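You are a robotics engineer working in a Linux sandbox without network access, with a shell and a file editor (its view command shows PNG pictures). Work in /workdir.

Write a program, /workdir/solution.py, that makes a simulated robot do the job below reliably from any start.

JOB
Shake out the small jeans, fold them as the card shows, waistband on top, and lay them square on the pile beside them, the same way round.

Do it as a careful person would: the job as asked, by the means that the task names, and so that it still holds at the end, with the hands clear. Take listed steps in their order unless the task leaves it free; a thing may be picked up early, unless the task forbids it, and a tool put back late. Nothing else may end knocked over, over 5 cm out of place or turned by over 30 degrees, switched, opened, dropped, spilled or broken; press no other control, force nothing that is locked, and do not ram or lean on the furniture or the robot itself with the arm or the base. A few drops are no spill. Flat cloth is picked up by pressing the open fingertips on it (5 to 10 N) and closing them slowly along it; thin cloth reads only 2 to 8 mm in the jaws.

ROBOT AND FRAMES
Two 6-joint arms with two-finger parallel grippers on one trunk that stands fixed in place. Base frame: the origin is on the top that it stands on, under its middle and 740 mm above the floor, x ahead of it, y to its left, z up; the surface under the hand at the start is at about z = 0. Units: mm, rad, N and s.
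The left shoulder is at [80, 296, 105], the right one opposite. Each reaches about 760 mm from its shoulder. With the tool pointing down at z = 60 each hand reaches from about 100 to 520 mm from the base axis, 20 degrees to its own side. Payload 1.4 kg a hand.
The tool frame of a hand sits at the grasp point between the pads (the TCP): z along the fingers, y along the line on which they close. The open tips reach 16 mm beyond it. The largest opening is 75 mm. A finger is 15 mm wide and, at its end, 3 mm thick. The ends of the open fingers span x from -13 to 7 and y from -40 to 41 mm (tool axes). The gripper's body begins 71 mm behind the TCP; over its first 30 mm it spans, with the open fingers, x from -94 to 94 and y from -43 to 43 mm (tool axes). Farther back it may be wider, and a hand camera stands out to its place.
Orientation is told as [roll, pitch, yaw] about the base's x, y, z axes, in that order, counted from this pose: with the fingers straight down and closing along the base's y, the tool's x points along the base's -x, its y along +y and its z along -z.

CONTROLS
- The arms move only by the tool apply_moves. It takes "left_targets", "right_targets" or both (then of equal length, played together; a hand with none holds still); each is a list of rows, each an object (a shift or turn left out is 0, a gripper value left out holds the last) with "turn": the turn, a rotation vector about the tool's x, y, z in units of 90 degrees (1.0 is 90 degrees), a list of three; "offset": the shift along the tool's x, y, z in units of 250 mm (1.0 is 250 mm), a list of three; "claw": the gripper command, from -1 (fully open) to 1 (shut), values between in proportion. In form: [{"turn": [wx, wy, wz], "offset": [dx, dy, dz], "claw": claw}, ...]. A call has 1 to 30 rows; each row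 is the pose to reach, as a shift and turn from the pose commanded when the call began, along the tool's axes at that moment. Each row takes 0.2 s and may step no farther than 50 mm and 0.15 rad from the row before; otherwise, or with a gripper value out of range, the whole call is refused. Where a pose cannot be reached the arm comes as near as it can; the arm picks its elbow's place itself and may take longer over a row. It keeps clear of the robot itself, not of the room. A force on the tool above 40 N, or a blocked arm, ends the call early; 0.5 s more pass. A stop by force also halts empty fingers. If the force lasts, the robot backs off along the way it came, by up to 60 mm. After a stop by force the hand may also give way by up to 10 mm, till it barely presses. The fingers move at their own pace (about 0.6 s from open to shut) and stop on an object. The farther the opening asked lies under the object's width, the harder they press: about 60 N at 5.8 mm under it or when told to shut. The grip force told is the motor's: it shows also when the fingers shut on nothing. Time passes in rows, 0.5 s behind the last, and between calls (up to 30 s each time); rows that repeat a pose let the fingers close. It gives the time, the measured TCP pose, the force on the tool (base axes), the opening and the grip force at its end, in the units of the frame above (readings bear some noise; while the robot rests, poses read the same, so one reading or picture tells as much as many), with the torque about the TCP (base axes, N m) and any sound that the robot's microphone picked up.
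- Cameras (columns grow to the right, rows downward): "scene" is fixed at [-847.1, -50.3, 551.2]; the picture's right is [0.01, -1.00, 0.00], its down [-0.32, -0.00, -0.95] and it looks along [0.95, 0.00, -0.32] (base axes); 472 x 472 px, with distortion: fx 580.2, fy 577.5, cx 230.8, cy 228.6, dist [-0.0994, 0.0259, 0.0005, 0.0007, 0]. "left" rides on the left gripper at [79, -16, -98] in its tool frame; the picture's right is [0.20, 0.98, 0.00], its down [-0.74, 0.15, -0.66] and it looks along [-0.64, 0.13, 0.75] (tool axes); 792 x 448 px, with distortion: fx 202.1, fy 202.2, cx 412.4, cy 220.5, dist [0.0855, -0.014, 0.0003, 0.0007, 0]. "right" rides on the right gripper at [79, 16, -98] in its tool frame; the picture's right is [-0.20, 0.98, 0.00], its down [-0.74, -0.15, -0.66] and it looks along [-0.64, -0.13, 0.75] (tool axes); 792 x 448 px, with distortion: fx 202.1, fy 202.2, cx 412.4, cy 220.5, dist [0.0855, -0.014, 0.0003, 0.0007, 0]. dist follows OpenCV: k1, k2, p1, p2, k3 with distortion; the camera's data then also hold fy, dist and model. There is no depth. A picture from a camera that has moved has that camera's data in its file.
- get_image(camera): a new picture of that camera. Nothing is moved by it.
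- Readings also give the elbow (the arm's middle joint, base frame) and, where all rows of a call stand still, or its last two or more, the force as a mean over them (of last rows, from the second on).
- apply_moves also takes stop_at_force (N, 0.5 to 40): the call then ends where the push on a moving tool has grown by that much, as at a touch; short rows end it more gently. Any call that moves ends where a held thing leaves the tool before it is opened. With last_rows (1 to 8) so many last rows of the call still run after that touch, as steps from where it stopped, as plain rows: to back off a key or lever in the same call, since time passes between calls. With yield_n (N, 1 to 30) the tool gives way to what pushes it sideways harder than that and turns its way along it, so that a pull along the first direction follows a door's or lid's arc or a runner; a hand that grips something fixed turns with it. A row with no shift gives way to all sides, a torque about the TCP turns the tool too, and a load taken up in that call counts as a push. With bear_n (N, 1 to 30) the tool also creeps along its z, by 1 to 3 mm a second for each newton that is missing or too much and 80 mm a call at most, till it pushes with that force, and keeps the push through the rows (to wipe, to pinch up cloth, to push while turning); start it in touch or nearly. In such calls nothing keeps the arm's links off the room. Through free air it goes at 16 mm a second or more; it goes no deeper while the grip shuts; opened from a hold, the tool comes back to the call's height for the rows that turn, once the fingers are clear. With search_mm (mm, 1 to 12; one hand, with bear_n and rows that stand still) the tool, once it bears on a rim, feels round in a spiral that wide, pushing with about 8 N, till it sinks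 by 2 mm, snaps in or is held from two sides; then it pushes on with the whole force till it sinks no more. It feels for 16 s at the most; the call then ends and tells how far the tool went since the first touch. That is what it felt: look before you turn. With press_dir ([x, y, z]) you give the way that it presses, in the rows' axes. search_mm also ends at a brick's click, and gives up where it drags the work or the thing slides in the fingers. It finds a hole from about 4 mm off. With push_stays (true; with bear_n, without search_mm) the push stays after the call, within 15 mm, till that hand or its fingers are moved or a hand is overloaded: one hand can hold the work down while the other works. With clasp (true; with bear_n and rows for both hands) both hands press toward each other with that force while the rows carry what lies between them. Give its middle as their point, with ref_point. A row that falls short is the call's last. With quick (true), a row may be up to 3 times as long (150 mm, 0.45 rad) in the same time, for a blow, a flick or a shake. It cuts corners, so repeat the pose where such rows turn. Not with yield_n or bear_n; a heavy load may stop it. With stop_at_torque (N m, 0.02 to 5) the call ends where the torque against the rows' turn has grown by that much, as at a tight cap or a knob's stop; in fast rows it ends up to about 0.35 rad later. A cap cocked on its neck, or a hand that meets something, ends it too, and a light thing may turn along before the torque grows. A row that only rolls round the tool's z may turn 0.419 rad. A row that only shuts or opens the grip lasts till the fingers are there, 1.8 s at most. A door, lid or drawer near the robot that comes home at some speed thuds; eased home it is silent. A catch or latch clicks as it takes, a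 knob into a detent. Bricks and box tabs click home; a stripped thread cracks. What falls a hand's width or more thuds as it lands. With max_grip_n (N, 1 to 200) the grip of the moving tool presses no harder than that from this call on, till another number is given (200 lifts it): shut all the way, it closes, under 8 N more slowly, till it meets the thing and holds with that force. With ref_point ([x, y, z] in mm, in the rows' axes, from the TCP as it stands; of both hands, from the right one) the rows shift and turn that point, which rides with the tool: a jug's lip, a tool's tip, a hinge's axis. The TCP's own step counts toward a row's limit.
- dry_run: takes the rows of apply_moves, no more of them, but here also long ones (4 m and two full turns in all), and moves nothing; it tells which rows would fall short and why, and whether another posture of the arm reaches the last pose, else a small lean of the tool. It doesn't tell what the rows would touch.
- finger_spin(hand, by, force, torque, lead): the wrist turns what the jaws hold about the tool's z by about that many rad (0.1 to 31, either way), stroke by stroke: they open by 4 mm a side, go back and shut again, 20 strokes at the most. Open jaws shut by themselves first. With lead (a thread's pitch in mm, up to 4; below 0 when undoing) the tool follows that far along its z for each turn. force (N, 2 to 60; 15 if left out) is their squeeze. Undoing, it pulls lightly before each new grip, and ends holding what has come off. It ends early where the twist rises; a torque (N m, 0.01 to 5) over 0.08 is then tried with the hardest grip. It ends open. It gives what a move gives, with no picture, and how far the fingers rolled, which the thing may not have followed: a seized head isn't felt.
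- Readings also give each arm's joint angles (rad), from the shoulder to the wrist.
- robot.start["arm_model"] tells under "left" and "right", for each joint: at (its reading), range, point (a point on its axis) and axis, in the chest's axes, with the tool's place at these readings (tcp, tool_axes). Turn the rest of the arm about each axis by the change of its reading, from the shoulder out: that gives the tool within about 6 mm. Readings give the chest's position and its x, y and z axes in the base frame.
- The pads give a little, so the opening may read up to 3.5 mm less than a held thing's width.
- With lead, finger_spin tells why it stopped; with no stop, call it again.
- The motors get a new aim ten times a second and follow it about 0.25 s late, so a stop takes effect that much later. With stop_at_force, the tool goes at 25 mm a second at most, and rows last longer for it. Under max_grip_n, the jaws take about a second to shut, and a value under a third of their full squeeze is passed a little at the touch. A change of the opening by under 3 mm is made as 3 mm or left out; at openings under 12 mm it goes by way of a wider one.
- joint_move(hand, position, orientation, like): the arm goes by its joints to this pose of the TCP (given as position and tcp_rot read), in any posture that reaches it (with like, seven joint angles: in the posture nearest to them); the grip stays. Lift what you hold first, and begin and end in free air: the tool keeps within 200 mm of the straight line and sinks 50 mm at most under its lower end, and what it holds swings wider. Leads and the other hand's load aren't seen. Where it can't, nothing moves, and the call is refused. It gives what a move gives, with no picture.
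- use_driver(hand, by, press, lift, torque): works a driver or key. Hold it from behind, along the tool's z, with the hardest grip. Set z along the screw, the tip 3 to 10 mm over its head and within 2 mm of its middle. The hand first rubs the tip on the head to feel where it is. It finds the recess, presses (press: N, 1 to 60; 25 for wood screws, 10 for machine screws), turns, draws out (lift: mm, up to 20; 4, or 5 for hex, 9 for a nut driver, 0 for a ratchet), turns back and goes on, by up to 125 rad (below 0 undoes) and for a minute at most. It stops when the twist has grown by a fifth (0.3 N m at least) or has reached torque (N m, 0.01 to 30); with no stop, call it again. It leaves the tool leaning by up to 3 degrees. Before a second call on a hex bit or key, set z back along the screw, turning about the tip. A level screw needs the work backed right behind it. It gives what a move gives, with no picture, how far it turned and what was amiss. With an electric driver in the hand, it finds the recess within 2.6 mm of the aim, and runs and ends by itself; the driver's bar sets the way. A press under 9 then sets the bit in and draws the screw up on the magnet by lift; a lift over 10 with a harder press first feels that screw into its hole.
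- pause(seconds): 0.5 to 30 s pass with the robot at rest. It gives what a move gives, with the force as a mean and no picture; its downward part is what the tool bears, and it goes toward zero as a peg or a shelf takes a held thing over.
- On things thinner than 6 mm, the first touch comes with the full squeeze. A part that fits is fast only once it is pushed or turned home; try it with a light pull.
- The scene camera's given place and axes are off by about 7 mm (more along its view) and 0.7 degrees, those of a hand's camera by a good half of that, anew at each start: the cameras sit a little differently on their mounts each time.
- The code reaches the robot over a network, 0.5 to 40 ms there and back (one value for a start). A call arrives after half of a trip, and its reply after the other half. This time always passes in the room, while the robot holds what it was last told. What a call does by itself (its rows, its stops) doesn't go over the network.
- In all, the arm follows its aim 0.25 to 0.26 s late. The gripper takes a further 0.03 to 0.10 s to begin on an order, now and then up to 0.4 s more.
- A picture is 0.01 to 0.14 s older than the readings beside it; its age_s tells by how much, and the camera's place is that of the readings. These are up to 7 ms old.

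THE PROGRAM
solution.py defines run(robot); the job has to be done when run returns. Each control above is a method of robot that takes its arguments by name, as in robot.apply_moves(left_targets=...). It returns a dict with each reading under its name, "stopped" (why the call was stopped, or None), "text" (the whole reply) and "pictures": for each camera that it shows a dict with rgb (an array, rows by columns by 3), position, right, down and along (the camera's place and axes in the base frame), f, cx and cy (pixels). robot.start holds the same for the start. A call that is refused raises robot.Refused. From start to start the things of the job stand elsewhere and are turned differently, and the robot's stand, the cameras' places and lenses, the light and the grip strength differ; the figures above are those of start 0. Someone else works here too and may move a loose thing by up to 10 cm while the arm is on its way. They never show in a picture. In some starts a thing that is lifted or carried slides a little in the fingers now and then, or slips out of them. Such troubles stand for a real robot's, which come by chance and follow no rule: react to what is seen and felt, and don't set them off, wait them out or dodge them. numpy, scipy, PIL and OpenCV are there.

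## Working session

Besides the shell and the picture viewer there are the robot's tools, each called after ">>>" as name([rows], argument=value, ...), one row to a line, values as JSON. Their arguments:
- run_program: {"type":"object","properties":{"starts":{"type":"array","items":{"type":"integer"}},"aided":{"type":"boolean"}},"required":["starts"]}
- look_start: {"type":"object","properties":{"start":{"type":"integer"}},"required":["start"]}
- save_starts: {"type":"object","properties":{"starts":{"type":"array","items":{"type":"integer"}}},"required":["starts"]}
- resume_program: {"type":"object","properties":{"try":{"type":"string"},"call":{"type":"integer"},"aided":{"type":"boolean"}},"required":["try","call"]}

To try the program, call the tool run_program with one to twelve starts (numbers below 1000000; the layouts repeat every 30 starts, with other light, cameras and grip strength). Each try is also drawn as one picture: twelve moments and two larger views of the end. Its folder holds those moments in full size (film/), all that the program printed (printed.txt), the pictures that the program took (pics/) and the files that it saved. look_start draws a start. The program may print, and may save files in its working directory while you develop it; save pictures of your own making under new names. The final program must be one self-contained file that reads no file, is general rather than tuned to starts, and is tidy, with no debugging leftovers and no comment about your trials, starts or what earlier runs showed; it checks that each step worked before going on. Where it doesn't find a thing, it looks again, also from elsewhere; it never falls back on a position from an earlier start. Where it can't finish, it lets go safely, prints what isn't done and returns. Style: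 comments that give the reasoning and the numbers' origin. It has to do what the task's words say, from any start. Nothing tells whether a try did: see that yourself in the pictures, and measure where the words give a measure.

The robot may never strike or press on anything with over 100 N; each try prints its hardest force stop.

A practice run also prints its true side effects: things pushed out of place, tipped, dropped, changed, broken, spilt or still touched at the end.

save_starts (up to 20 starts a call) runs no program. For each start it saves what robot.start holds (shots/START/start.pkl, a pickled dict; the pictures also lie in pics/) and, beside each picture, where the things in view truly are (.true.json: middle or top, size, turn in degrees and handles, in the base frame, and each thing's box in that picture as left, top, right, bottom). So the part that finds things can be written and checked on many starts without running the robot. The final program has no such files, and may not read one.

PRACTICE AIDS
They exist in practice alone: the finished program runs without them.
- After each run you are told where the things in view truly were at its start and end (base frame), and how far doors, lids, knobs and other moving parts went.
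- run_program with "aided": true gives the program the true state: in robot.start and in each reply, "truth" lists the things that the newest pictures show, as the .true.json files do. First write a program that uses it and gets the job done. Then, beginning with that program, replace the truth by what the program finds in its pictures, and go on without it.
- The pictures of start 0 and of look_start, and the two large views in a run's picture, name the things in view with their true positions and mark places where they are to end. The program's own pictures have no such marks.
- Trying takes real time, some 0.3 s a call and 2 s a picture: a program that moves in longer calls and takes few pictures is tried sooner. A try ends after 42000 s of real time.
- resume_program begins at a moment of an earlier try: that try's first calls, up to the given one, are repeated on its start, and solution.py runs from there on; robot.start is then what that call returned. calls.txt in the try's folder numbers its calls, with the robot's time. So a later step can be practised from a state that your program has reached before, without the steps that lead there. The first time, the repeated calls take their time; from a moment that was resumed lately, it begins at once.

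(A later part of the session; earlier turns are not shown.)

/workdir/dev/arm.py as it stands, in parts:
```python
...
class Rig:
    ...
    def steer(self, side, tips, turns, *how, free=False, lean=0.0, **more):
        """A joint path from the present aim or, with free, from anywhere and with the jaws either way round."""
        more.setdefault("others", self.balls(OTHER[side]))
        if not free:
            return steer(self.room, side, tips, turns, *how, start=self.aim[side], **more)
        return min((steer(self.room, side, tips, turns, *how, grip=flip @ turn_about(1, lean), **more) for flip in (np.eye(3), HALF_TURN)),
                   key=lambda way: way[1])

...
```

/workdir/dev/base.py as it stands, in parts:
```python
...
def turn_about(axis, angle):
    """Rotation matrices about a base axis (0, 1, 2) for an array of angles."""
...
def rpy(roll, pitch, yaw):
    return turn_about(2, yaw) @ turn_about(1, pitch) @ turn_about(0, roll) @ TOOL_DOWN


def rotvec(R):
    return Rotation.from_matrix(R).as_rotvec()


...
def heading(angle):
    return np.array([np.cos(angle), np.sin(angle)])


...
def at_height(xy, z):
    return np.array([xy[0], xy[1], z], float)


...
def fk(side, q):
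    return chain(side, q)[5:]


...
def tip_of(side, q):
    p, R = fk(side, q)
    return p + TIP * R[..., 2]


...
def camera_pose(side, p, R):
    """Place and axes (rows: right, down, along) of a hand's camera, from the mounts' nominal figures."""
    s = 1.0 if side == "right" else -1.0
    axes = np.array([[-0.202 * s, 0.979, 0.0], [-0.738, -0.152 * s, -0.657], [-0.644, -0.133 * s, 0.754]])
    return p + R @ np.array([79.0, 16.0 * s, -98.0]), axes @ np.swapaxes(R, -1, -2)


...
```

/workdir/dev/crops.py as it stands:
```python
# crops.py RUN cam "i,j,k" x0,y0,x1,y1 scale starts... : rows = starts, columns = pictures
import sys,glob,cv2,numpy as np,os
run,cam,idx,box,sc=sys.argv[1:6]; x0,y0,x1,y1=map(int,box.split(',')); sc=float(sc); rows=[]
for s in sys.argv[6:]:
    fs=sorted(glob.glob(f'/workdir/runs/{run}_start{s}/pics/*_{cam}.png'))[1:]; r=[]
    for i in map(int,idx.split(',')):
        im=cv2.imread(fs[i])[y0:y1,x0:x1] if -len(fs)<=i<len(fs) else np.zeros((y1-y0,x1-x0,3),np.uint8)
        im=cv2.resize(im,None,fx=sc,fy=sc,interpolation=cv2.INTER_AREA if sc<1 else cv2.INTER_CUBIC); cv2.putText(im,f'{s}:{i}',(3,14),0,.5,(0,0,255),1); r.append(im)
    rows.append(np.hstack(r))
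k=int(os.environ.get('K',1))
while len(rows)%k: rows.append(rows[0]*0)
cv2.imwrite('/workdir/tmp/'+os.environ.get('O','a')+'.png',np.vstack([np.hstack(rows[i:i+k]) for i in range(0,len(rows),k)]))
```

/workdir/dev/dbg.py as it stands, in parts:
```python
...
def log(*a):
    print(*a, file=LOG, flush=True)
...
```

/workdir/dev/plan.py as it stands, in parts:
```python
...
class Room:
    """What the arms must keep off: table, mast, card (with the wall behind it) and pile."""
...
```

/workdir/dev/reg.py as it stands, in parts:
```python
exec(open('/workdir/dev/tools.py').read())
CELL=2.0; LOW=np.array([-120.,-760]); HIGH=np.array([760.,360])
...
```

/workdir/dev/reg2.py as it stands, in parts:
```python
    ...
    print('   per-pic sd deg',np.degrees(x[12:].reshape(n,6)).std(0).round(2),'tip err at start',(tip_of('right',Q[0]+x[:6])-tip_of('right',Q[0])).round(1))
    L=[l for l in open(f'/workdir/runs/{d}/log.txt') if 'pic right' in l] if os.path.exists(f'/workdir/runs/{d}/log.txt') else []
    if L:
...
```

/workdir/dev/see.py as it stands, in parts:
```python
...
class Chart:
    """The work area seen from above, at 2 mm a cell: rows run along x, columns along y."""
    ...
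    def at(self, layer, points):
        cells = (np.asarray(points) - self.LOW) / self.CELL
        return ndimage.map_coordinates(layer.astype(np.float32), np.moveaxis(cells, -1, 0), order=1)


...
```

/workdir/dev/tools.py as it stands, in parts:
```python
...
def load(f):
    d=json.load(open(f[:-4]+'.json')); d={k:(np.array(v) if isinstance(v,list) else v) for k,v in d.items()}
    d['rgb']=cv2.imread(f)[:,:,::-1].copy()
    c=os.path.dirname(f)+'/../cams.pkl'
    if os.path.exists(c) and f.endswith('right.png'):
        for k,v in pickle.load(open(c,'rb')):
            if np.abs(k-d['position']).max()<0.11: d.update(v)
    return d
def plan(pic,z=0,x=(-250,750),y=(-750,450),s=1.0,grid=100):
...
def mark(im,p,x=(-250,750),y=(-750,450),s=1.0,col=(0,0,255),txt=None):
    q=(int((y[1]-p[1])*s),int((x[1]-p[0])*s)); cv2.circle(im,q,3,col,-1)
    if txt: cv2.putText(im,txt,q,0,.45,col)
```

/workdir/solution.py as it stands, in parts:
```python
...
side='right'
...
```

View /workdir/runs/012_start112/film.png

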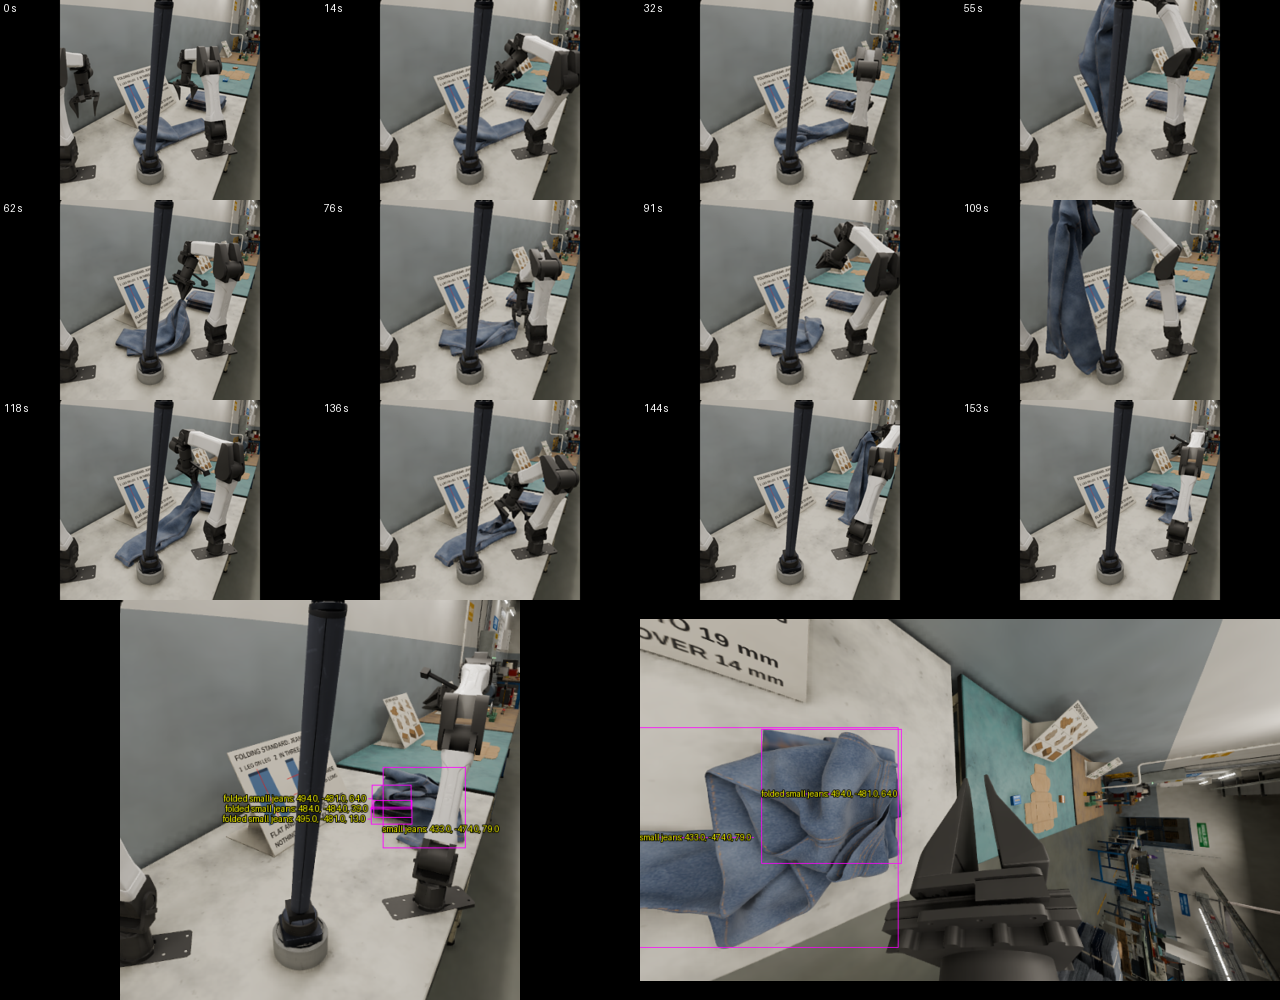

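```bash
cd /workdir; B=200,480,-380,-80 S=1.5 K=1 Z=8 python3 dev/grid.py 012 5,6 112; cp tmp/a.png tmp/b.png; B=200,480,-380,-80 S=1.5 Z=8 python3 dev/grid.py 012 6,7 318; cp tmp/a.png tmp/c.png; K=6 python3 dev/crops.py 012 scene 0,2 90,0,330,400 0.62 78 112 144 175 190 210 248 282 318 352; python3 -c "
import cv2,numpy as np
a=np.clip(1.3*np.hstack([cv2.imread('tmp/b.png'),cv2.imread('tmp/c.png')]),0,255).astype(np.uint8); b=cv2.imread('tmp/a.png'); b=cv2.resize(b,None,fx=a.shape[1]/b.shape[1],fy=a.shape[1]/b.shape[1]); cv2.imwrite('tmp/a.png',np.vstack([a,b]))"; grep -h "pic scene\|HELD\|BAND" runs/012_start318/log.txt | cut -c1-190; for s in 78 144 175 190 210 248 282 352; do grep -h "pic scene" runs/012_start$s/log.txt | head -2| cut -c1-190; done
```

```text
HELD 8.5 err [-2.5  5.1 -1.7]
HELD 2.0 err [-6.8 -4.1 -0.1]
24 pic scene {'top_z': 660, 'own_corners': [[167, -102, 2], [135, -48, 46], [180, -76, 643], [245, -72, 473]], 'neck': [225, -99, 531]}
26 pic scene {'top_z': 205, 'own_corners': [[175, -108, 6], [118, -59, 13], [373, -168, 190], [359, -103, 20]], 'neck': [364, -162, 64]}
BAND 192.62658175859323
HELD 2.9 err [-5.6  3.7  0.9]
36 pic scene {'top_z': 664, 'own_corners': [[181, -50, 2], [123, -60, 46], [195, -94, 630], [266, -71, 512]], 'neck': [227, -121, 511]}
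38 pic scene {'top_z': 205, 'own_corners': [[198, -69, 3], [116, -42, 3], [382, -183, 173], [405, -128, 22]], 'neck': [401, -182, 48]}
BAND 207.87015177749788
HELD 2.9 err [ 1.9  4.2 -1.9]
HELD 5.1 err [-6.8  3.6 -0.2]
57 pic scene {'top_z': 667, 'own_corners': [[82, 55, 1], [110, 191, 67], [161, 80, 658], [130, -30, 513]], 'neck': [130, 16, 588]}
59 pic scene {'top_z': 248, 'own_corners': [[76, 49, 8], [148, 143, 9], [332, -291, 239], [328, -370, 81]], 'neck': [308, -349, 176]}
HELD 3.6 err [-6.4 -7.5 -8.9]
73 pic scene {'top_z': 495, 'own_corners': [[399, -436, 4], [363, -305, 4], [457, -479, 309], [390, -532, 495]], 'neck': [404, -482, 400]}
75 pic scene {'top_z': 317, 'own_corners': [[398, -439, 2], [360, -304, 4], [587, -353, 105], [545, -378, 307]], 'neck': [529, -357, 202]}
24 pic scene {'top_z': 664, 'own_corners': [[148, -98, 2], [139, 27, 38], [197, -90, 627], [260, -124, 491]], 'neck': [253, -119, 519]}
26 pic scene {'top_z': 177, 'own_corners': [[139, -118, 5], [134, 9, 2], [254, -240, 135], [326, -165, 9]], 'neck': [300, -193, 36]}
23 pic scene {'top_z': 656, 'own_corners': [[157, -144, 5], [122, -16, 46], [182, -72, 654], [233, -103, 457]], 'neck': [213, -109, 538]}
25 pic scene {'top_z': 170, 'own_corners': [[163, -148, 7], [128, -20, 1], [215, -241, 168], [244, -176, 7]], 'neck': [279, -212, 66]}
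23 pic scene {'top_z': 662, 'own_corners': [[188, -116, 5], [127, -76, 53], [184, -71, 655], [254, -83, 470]], 'neck': [229, -96, 545]}
25 pic scene {'top_z': 175, 'own_corners': [[192, -108, 8], [132, -45, 7], [216, -243, 172], [226, -185, 2]], 'neck': [269, -225, 61]}
23 pic scene {'top_z': 664, 'own_corners': [[157, -98, 4], [142, -18, 53], [180, -67, 657], [236, -103, 466]], 'neck': [207, -108, 542]}
25 pic scene {'top_z': 201, 'own_corners': [[160, -104, 8], [133, -28, 1], [367, -155, 195], [345, -128, 4]], 'neck': [385, -157, 72]}
24 pic scene {'top_z': 660, 'own_corners': [[170, -111, 5], [129, -68, 49], [185, -69, 654], [252, -102, 470]], 'neck': [215, -107, 538]}
26 pic scene {'top_z': 207, 'own_corners': [[177, -103, 8], [143, -43, 2], [368, -159, 200], [377, -120, 12]], 'neck': [365, -165, 75]}
23 pic scene {'top_z': 669, 'own_corners': [[152, -94, 2], [140, -30, 50], [175, -71, 662], [219, -114, 469]], 'neck': [199, -114, 548]}
25 pic scene {'top_z': 197, 'own_corners': [[160, -102, 6], [129, -34, 5], [377, -192, 195], [335, -167, 3]], 'neck': [375, -201, 70]}
22 pic scene {'top_z': 665, 'own_corners': [[165, -104, 4], [137, -71, 49], [182, -69, 657], [229, -108, 472]], 'neck': [199, -107, 540]}
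24 pic scene {'top_z': 197, 'own_corners': [[169, -101, 7], [145, -52, 2], [376, -191, 193], [368, -156, 8]], 'neck': [341, -188, 72]}
22 pic scene {'top_z': 661, 'own_corners': [[176, -81, 2], [141, -62, 48], [189, -76, 644], [248, -87, 478]], 'neck': [214, -110, 525]}
24 pic scene {'top_z': 199, 'own_corners': [[182, -86, 3], [156, -54, 2], [364, -166, 183], [382, -128, 16]], 'neck': [380, -171, 58]}
```

View /workdir/tmp/a.png

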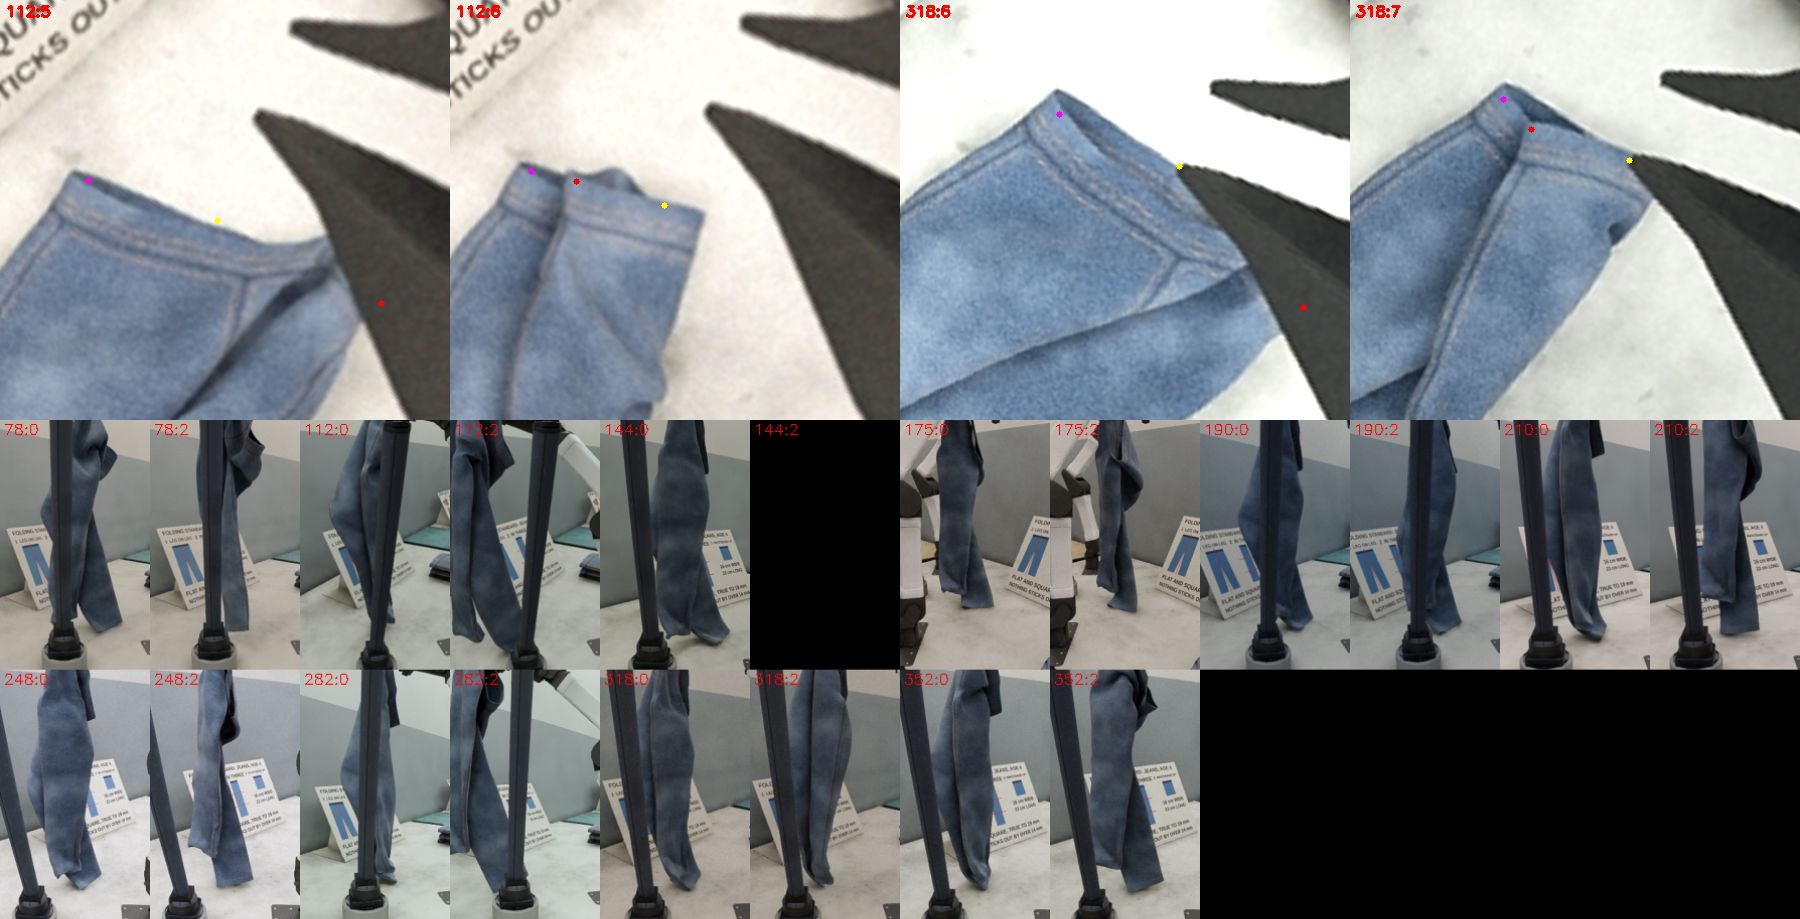

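```bash
cd /workdir; cat > tmp/v.py <<'E'
exec(open('/workdir/dev/tools.py').read())
ims=[]
for r in ['007_start287','008_start0','008_start31','008_start62','008_start125','010_start0','010_start31','010_start155']:
    fs=[f for f in sorted(glob.glob(f'/workdir/runs/{r}/pics/*right.png')) if '/000_' not in f]
    L=[l for l in open(f'/workdir/runs/{r}/log.txt') if 'pic right' in l]
    k=0 if r[:3]!='010' else 1
    p=load(fs[k]); 
    try: t=eval(L[k][L[k].index('{'):])
    except: continue
    c=np.array(t['neck']); X=(c[0]-170,c[0]+150); Y=(c[1]-160,c[1]+160)
    im=plan(p,z=6,x=X,y=Y,s=1.4,grid=0)[:446,:446]; im=np.clip(im.astype(float)*1.3,0,255).astype(np.uint8)
    for q,col in zip(t['own_corners'][2:]+[t['neck']],[(0,0,255),(255,0,255),(0,255,255)]): mark(im,q,X,Y,1.4,col)
    a,b=np.array(t['own_corners'][2:]); print(r,np.linalg.norm(a-b).round(),np.linalg.norm(a-c).round(),np.linalg.norm(b-c).round())
    ims.append(im)
while len(ims)%4: ims.append(ims[0]*0)
cv2.imwrite('/workdir/tmp/a.png',np.vstack([np.hstack(ims[i:i+4]) for i in range(0,len(ims),4)]))
E
python3 tmp/v.py; cat runs/*/log.txt | grep own_corners | python3 -c "
import sys,numpy as np
D=[]
for l in sys.stdin:
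    try: t=eval(l[l.index('{'):])
    except: continue
    P=np.array(t['own_corners']+[t['neck']],float); D.append(np.linalg.norm(P[:,None]-P,axis=-1))
print(len(D)); print(np.percentile(D,99,axis=0).round())"
```

```text
007_start287 207.0 87.0 121.0
008_start0 198.0 87.0 113.0
008_start31 193.0 97.0 101.0
008_start62 203.0 93.0 110.0
008_start125 211.0 100.0 112.0
010_start0 108.0 30.0 85.0
010_start31 207.0 112.0 102.0
010_start155 166.0 103.0 65.0
568
[[  0. 709. 654. 566. 584.]
 [709.   0. 608. 624. 604.]
 [654. 608.   0. 220. 126.]
 [566. 624. 220.   0. 120.]
 [584. 604. 126. 120.   0.]]
```

View /workdir/tmp/a.png

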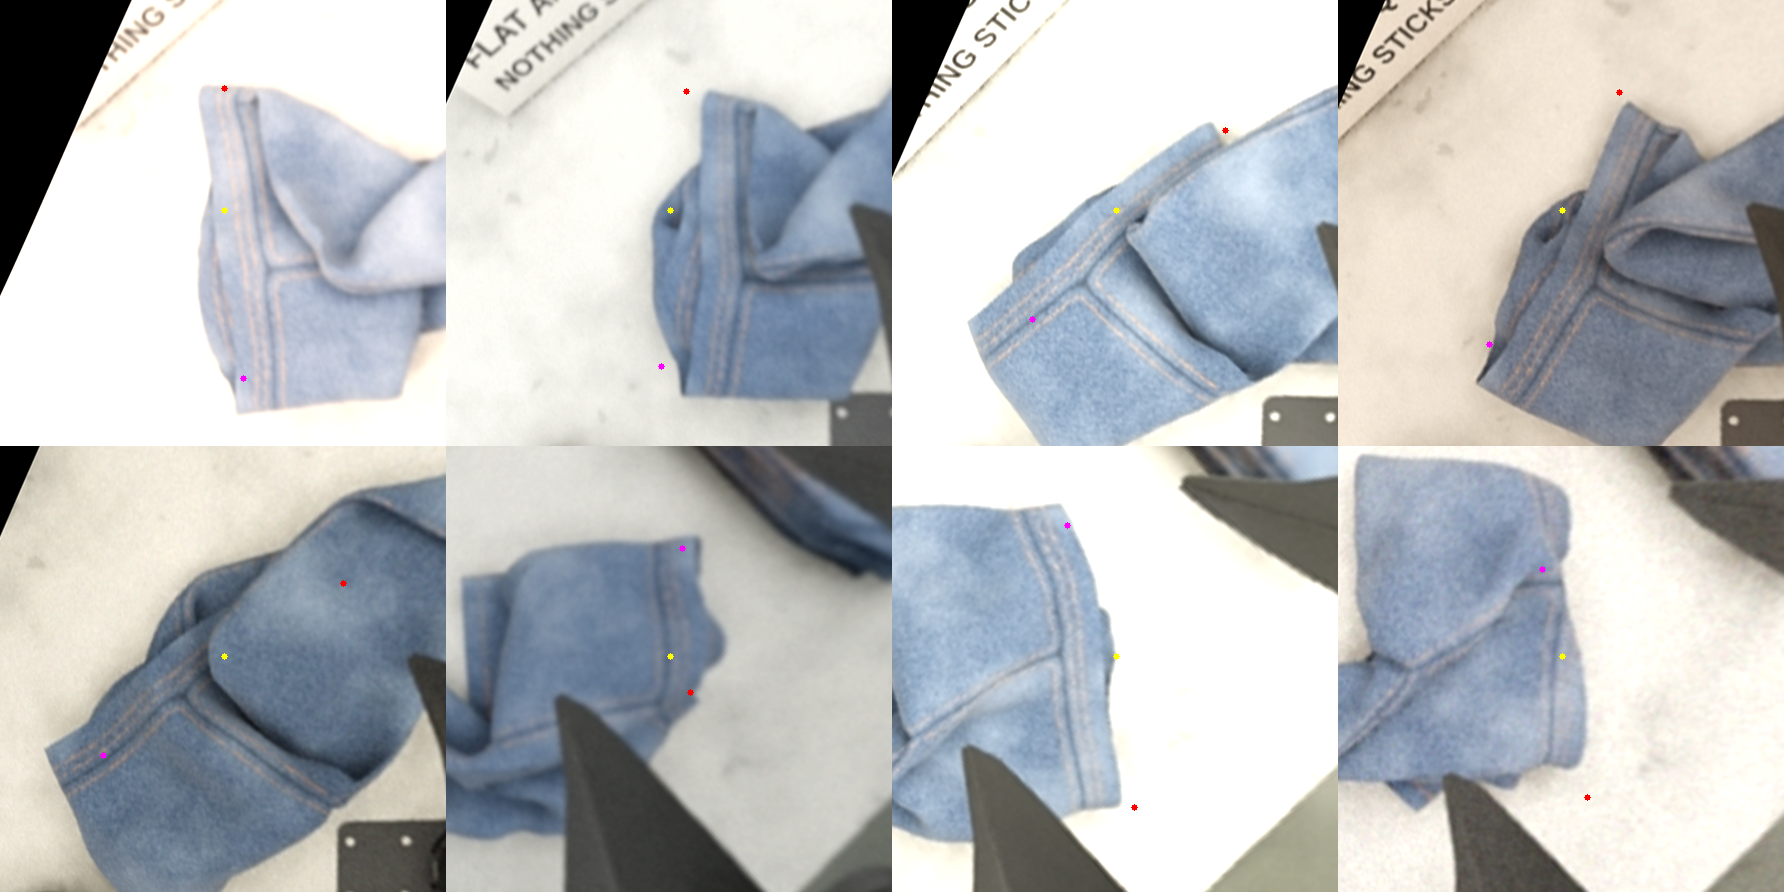

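```bash
cd /workdir; cat > tmp/v.py <<'E'
exec(open('/workdir/dev/tools.py').read())
ims=[]
for r in [8,78,190,318,42,112,210,352]:
    d=f'/workdir/runs/012_start{r}'
    fs=[f for f in sorted(glob.glob(d+'/pics/*right.png')) if '/000_' not in f]
    L=[l for l in open(d+'/log.txt') if 'pic right' in l]
    k=4
    p=load(fs[k]); t=eval(L[k][L[k].index('{'):])
    c=np.array(t['neck']); X=(c[0]-150,c[0]+60); Y=(c[1]-135,c[1]+75)
    im=plan(p,z=8,x=X,y=Y,s=2.13,grid=0)[:446,:446]; im=np.clip(im.astype(float)*1.5,0,255).astype(np.uint8)
    for q,col in zip(t['own_corners'][2:]+[t['neck']],[(0,0,255),(255,0,255),(0,255,255)]): mark(im,q,X,Y,2.13,col)
    ims.append(im)
cv2.imwrite('/workdir/tmp/a.png',np.vstack([np.hstack(ims[i:i+4]) for i in range(0,len(ims),4)]))
E
python3 tmp/v.py; for s in 8 42 78 112 128 162 198 232; do echo $s; grep -h "HELD\|pic scene" runs/011_start$s/log.txt | sed -n 3,4p | cut -c1-150; done
```

```text
8
HELD 8.6
17 pic scene {'top_z': 647.0, 'own_corners': [[148.0, 50.0, 603.0], [134.0, 81.0, 623.0], [191.0, -3.0, 50.0], [91.0, 113.0, 7.0]], 'neck': [188.0, 96
42
HELD 4.5
17 pic scene {'top_z': 644.0, 'own_corners': [[108.0, 59.0, 601.0], [256.0, -250.0, 6.0], [119.0, 50.0, 1.0], [77.0, 108.0, 66.0]], 'neck': [157.0, 12
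78
HELD 7.0
17 pic scene {'top_z': 628.0, 'own_corners': [[197.0, -296.0, 8.0], [113.0, 61.0, 561.0], [103.0, 205.0, 124.0], [186.0, 61.0, 35.0]], 'neck': [175.0,
112
HELD 7.3
17 pic scene {'top_z': 648.0, 'own_corners': [[199.0, -289.0, 9.0], [104.0, 64.0, 642.0], [144.0, 180.0, 136.0], [104.0, 71.0, 72.0]], 'neck': [173.0,
128
HELD 7.5
17 pic scene {'top_z': 633.0, 'own_corners': [[143.0, 44.0, 587.0], [306.0, -238.0, 2.0], [162.0, 15.0, 7.0], [66.0, 155.0, 40.0]], 'neck': [149.0, 11
162
HELD 8.6
17 pic scene {'top_z': 642.0, 'own_corners': [[238.0, -306.0, 6.0], [135.0, 60.0, 597.0], [159.0, 170.0, 66.0], [107.0, 82.0, 15.0]], 'neck': [200.0, 
198
HELD 2.9
17 pic scene {'top_z': 630.0, 'own_corners': [[201.0, -360.0, 9.0], [122.0, 67.0, 587.0], [51.0, 134.0, 78.0], [214.0, 66.0, 2.0]], 'neck': [163.0, 10
232
HELD 8.6
17 pic scene {'top_z': 650.0, 'own_corners': [[84.0, 69.0, 626.0], [128.0, 62.0, 555.0], [163.0, 72.0, 127.0], [73.0, 163.0, 91.0]], 'neck': [95.0, 70
```

View /workdir/tmp/a.png

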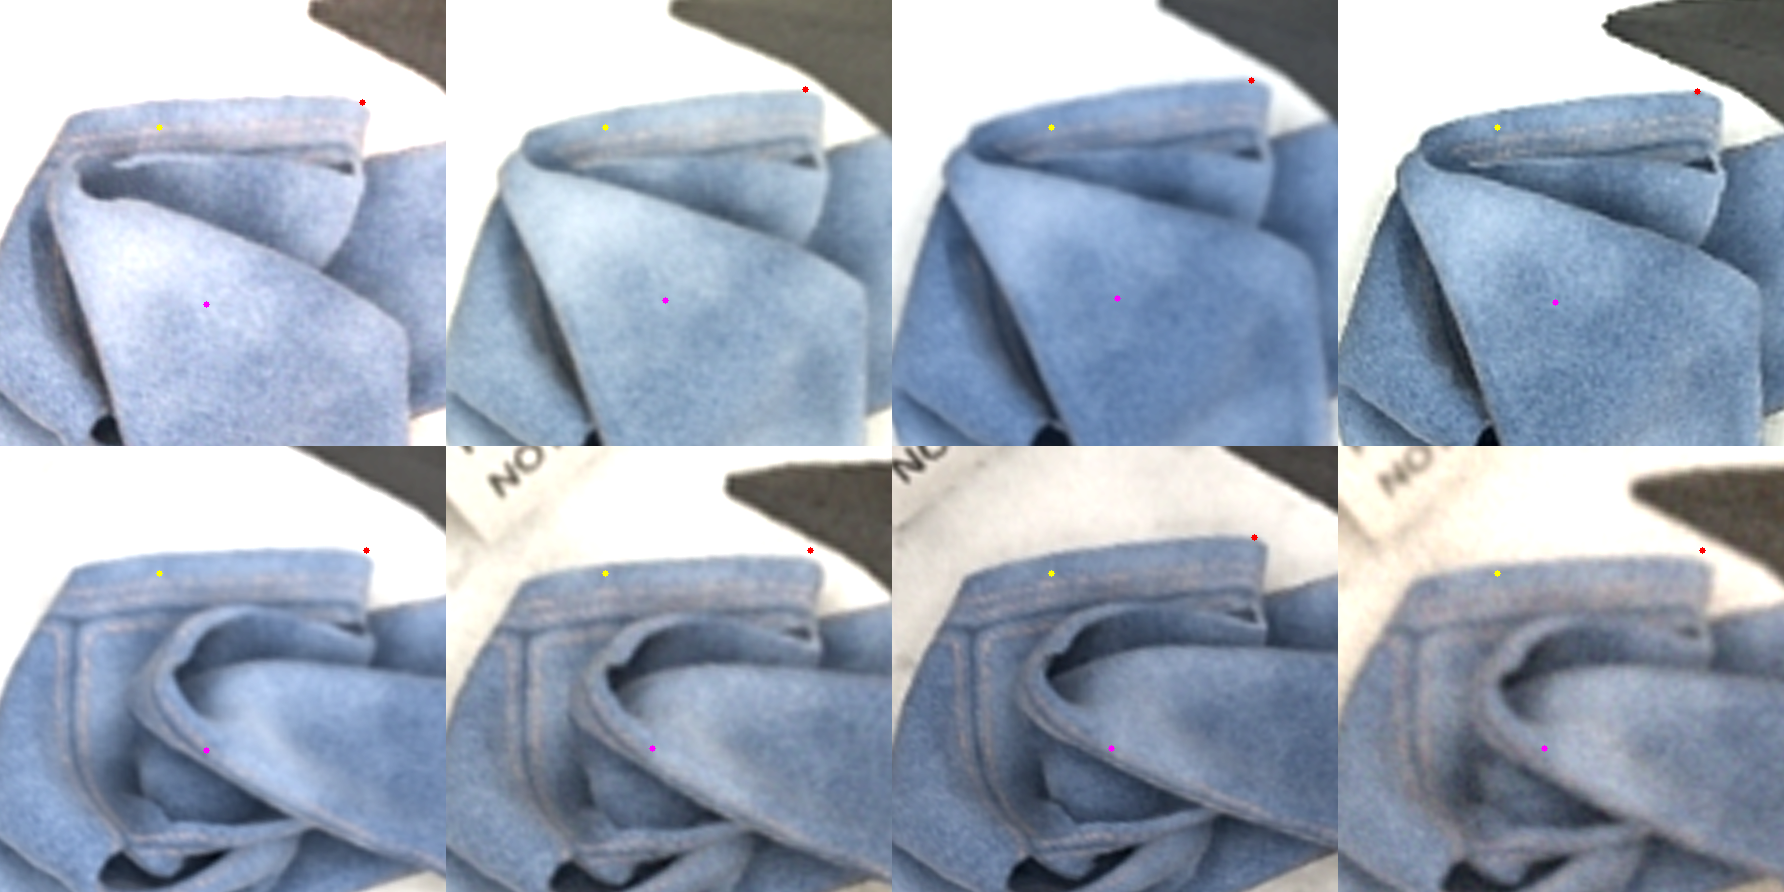

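```bash
cd /workdir/dev
cat >> base.py <<'E'


def pointing(towards, rise=0.0, roll=0.0):
    """The tool's turn when it points level along a bearing, or rises from there; unrolled, its x and camera are below."""
    return rpy(0.0, -np.pi / 2 - rise, towards) @ turn_about(2, roll)
E
./mk.sh base.py plan.py arm.py vis.py see.py cal.py dbg.py; cat > ../tmp/t.py <<'E'
import os; os.chdir('/workdir/tmp')
exec(open('/workdir/solution.py').read())
room=Room(); room.card=(np.array([175,90.])+210*heading(D(-45)),heading(D(-45))); room.pile=(np.array([459,-445.]),heading(D(45)),123,98,77)
def one(side,p,R):
    q,c=steer(room,side,[p],R,20.,2.)
    P,RR=fk(side,q[0]); return '%3d/%2d/%2d'%(c,np.linalg.norm(tip_of(side,q[0])-p),np.degrees(np.linalg.norm(rotvec(RR.T@R))))
for H in ([190,-30],[230,-70],[200,-70],[260,-110]):
  for az in (80,95,110):
    d=heading(D(az)); H=np.array(H,float)
    print(H,az,'R top',*[one('right',at_height(H,630),pointing(D(az),D(e))) for e in (0,20,35)],'R mid',one('right',at_height(H+45*d,560),pointing(D(az))),one('right',at_height(H+50*d,390),pointing(D(az))),
      'L',*[one('left',at_height(H+50*d,620),pointing(D(az+180),D(e))) for e in (0,20,35)],'L pre',one('left',at_height(H+120*d,590),pointing(D(az+180),D(25))))
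for m in ([459,-445],[494,-481],[529,-516]):
    room.pile=(np.array(m,float),)+room.pile[1:]; v=heading(D(45)); T=lambda t,z:at_height(m+v*t-5*heading(D(-45)),z)
    print(m,[one('right',T(t,z),pointing(D(-45),D(e),D(r))) for t,z,e,r in [(-40,450,0,0),(130,300,0,0),(0,230,0,45),(-95,100,-10,90),(-95,95,-20,90),(-95,90,-30,90),(-95,90,-30,-90),(-95,100,-20,60)]])
print(pointing(D(-45),0,D(90))[:,0])
for q0 in (-.35,-.6,-.8):
    q=np.array([q0,-0.4,0,-0.22,-0.25,1.9]); pos,ax=camera_pose('right',*fk('right',q)); pic=dict(position=pos,right=ax[0],down=ax[1],along=ax[2],f=202.,fy=202.,cx=412,cy=220,dist=[0.0855,-.014,0,0,0],rgb=np.full((448,792,3),200,np.uint8)+np.random.randint(0,9,(448,792,3)).astype(np.uint8))
    ch=Chart(pic); print(q0,pos.round())
    for x in range(500,100,-50): print(x,''.join('#' if ch.at(ch.seen,np.array([[x,y]]))[0]>.5 else '.' for y in range(0,-520,-20)))
E
time python3 ../tmp/t.py
```

```text
[190. -30.] 80 R top   1/ 0/12   0/ 0/ 0   0/ 0/ 0 R mid   0/ 0/ 0   0/ 0/ 0 L   0/ 0/ 9   0/ 0/ 0   0/ 0/ 0 L pre   0/ 0/ 0
[190. -30.] 95 R top   1/ 0/10   0/ 0/ 0   0/ 0/ 0 R mid   0/ 0/ 0   0/ 0/ 0 L   1/ 0/10   0/ 0/ 0   0/ 0/ 0 L pre   0/ 0/ 0
[190. -30.] 110 R top   1/ 0/10   0/ 0/ 0   0/ 0/ 0 R mid   0/ 0/ 0   0/ 0/ 0 L   1/ 0/11   0/ 0/ 0   0/ 0/ 0 L pre   3/ 0/15
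[230. -70.] 80 R top   1/ 0/10   0/ 0/ 0   0/ 0/ 0 R mid   0/ 0/ 0   0/ 0/ 0 L   1/ 0/12   0/ 0/ 0   0/ 0/ 0 L pre   0/ 0/ 0
[230. -70.] 95 R top   1/ 0/ 9   0/ 0/ 0   0/ 0/ 0 R mid   0/ 0/ 0   0/ 0/ 0 L   1/ 0/12   0/ 0/ 0   0/ 0/ 0 L pre   0/ 0/ 0
[230. -70.] 110 R top   2/ 0/15   0/ 0/ 1   0/ 0/ 0 R mid   1/ 0/ 9   0/ 0/ 7 L   1/ 0/12   0/ 0/ 0   0/ 0/ 0 L pre   0/ 0/ 0
[200. -70.] 80 R top   1/ 0/10   0/ 0/ 0   0/ 0/ 0 R mid   0/ 0/ 0   0/ 0/ 0 L   1/ 0/11   0/ 0/ 0   0/ 0/ 0 L pre   0/ 0/ 0
[200. -70.] 95 R top   0/ 0/ 8   0/ 0/ 0   0/ 0/ 0 R mid   0/ 0/ 0   0/ 0/ 0 L   1/ 0/11   0/ 0/ 0   0/ 0/ 0 L pre   0/ 0/ 0
[200. -70.] 110 R top   3/ 0/16   0/ 0/ 0   0/ 0/ 0 R mid   0/ 0/ 6   0/ 0/ 4 L   1/ 0/11   0/ 0/ 0   0/ 0/ 0 L pre   0/ 0/ 0
[ 260. -110.] 80 R top   0/ 0/ 8   0/ 0/ 0   0/ 0/ 0 R mid   0/ 0/ 0   0/ 0/ 0 L   3/ 0/17   0/ 0/ 0   0/ 0/ 0 L pre   0/ 0/ 0
[ 260. -110.] 95 R top   3/ 0/17   0/ 0/ 0   0/ 0/ 0 R mid   0/ 0/ 5   0/ 0/ 4 L   2/ 0/15   0/ 0/ 0   0/ 0/ 0 L pre   0/ 0/ 0
[ 260. -110.] 110 R top   5/ 0/21   0/ 0/ 8   0/ 0/ 7 R mid   4/ 0/18   3/ 0/16 L   2/ 0/14   0/ 0/ 0   0/ 0/ 0 L pre   0/ 0/ 0
[459, -445] ['  0/ 0/ 0', '  0/ 0/ 0', '  0/ 0/ 0', '  1/ 0/10', '  0/ 0/ 4', '  0/ 0/ 1', '  0/ 0/ 2', '  0/ 0/ 0']
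[494, -481] ['  0/ 0/ 0', '  0/ 0/ 0', '  0/ 0/ 0', '  1/ 0/10', '  0/ 0/ 4', '  0/ 0/ 1', '  0/ 0/ 2', '  0/ 0/ 0']
[529, -516] ['  0/ 0/ 0', '  0/ 0/ 0', '  0/ 0/ 0', '  1/ 0/10', '  0/ 0/ 4', '  0/ 0/ 1', '  0/ 0/ 2', '  0/ 0/ 0']
[ 7.07106781e-01  7.07106781e-01 -6.12323400e-17]
-0.35 [ 318. -262.  439.]
500 ....######################
450 ..####################....
400 .###################......
350 ####################......
300 ####################......
250 ####################......
200 #####################.....
150 #####################.....
-0.6 [ 320. -327.  439.]
500 .......###################
450 ....######################
400 .#########################
350 ########################..
300 .######################...
250 .######################...
200 ..####################....
150 ..####################....
-0.8 [ 309. -378.  439.]
500 ..........################
450 .....#####################
400 ...#######################
350 ...#######################
300 ...#######################
250 ...######################.
200 ...#####################..
150 ...####################...
real	0m4.682s
user	0m4.169s
sys	0m0.418s
```

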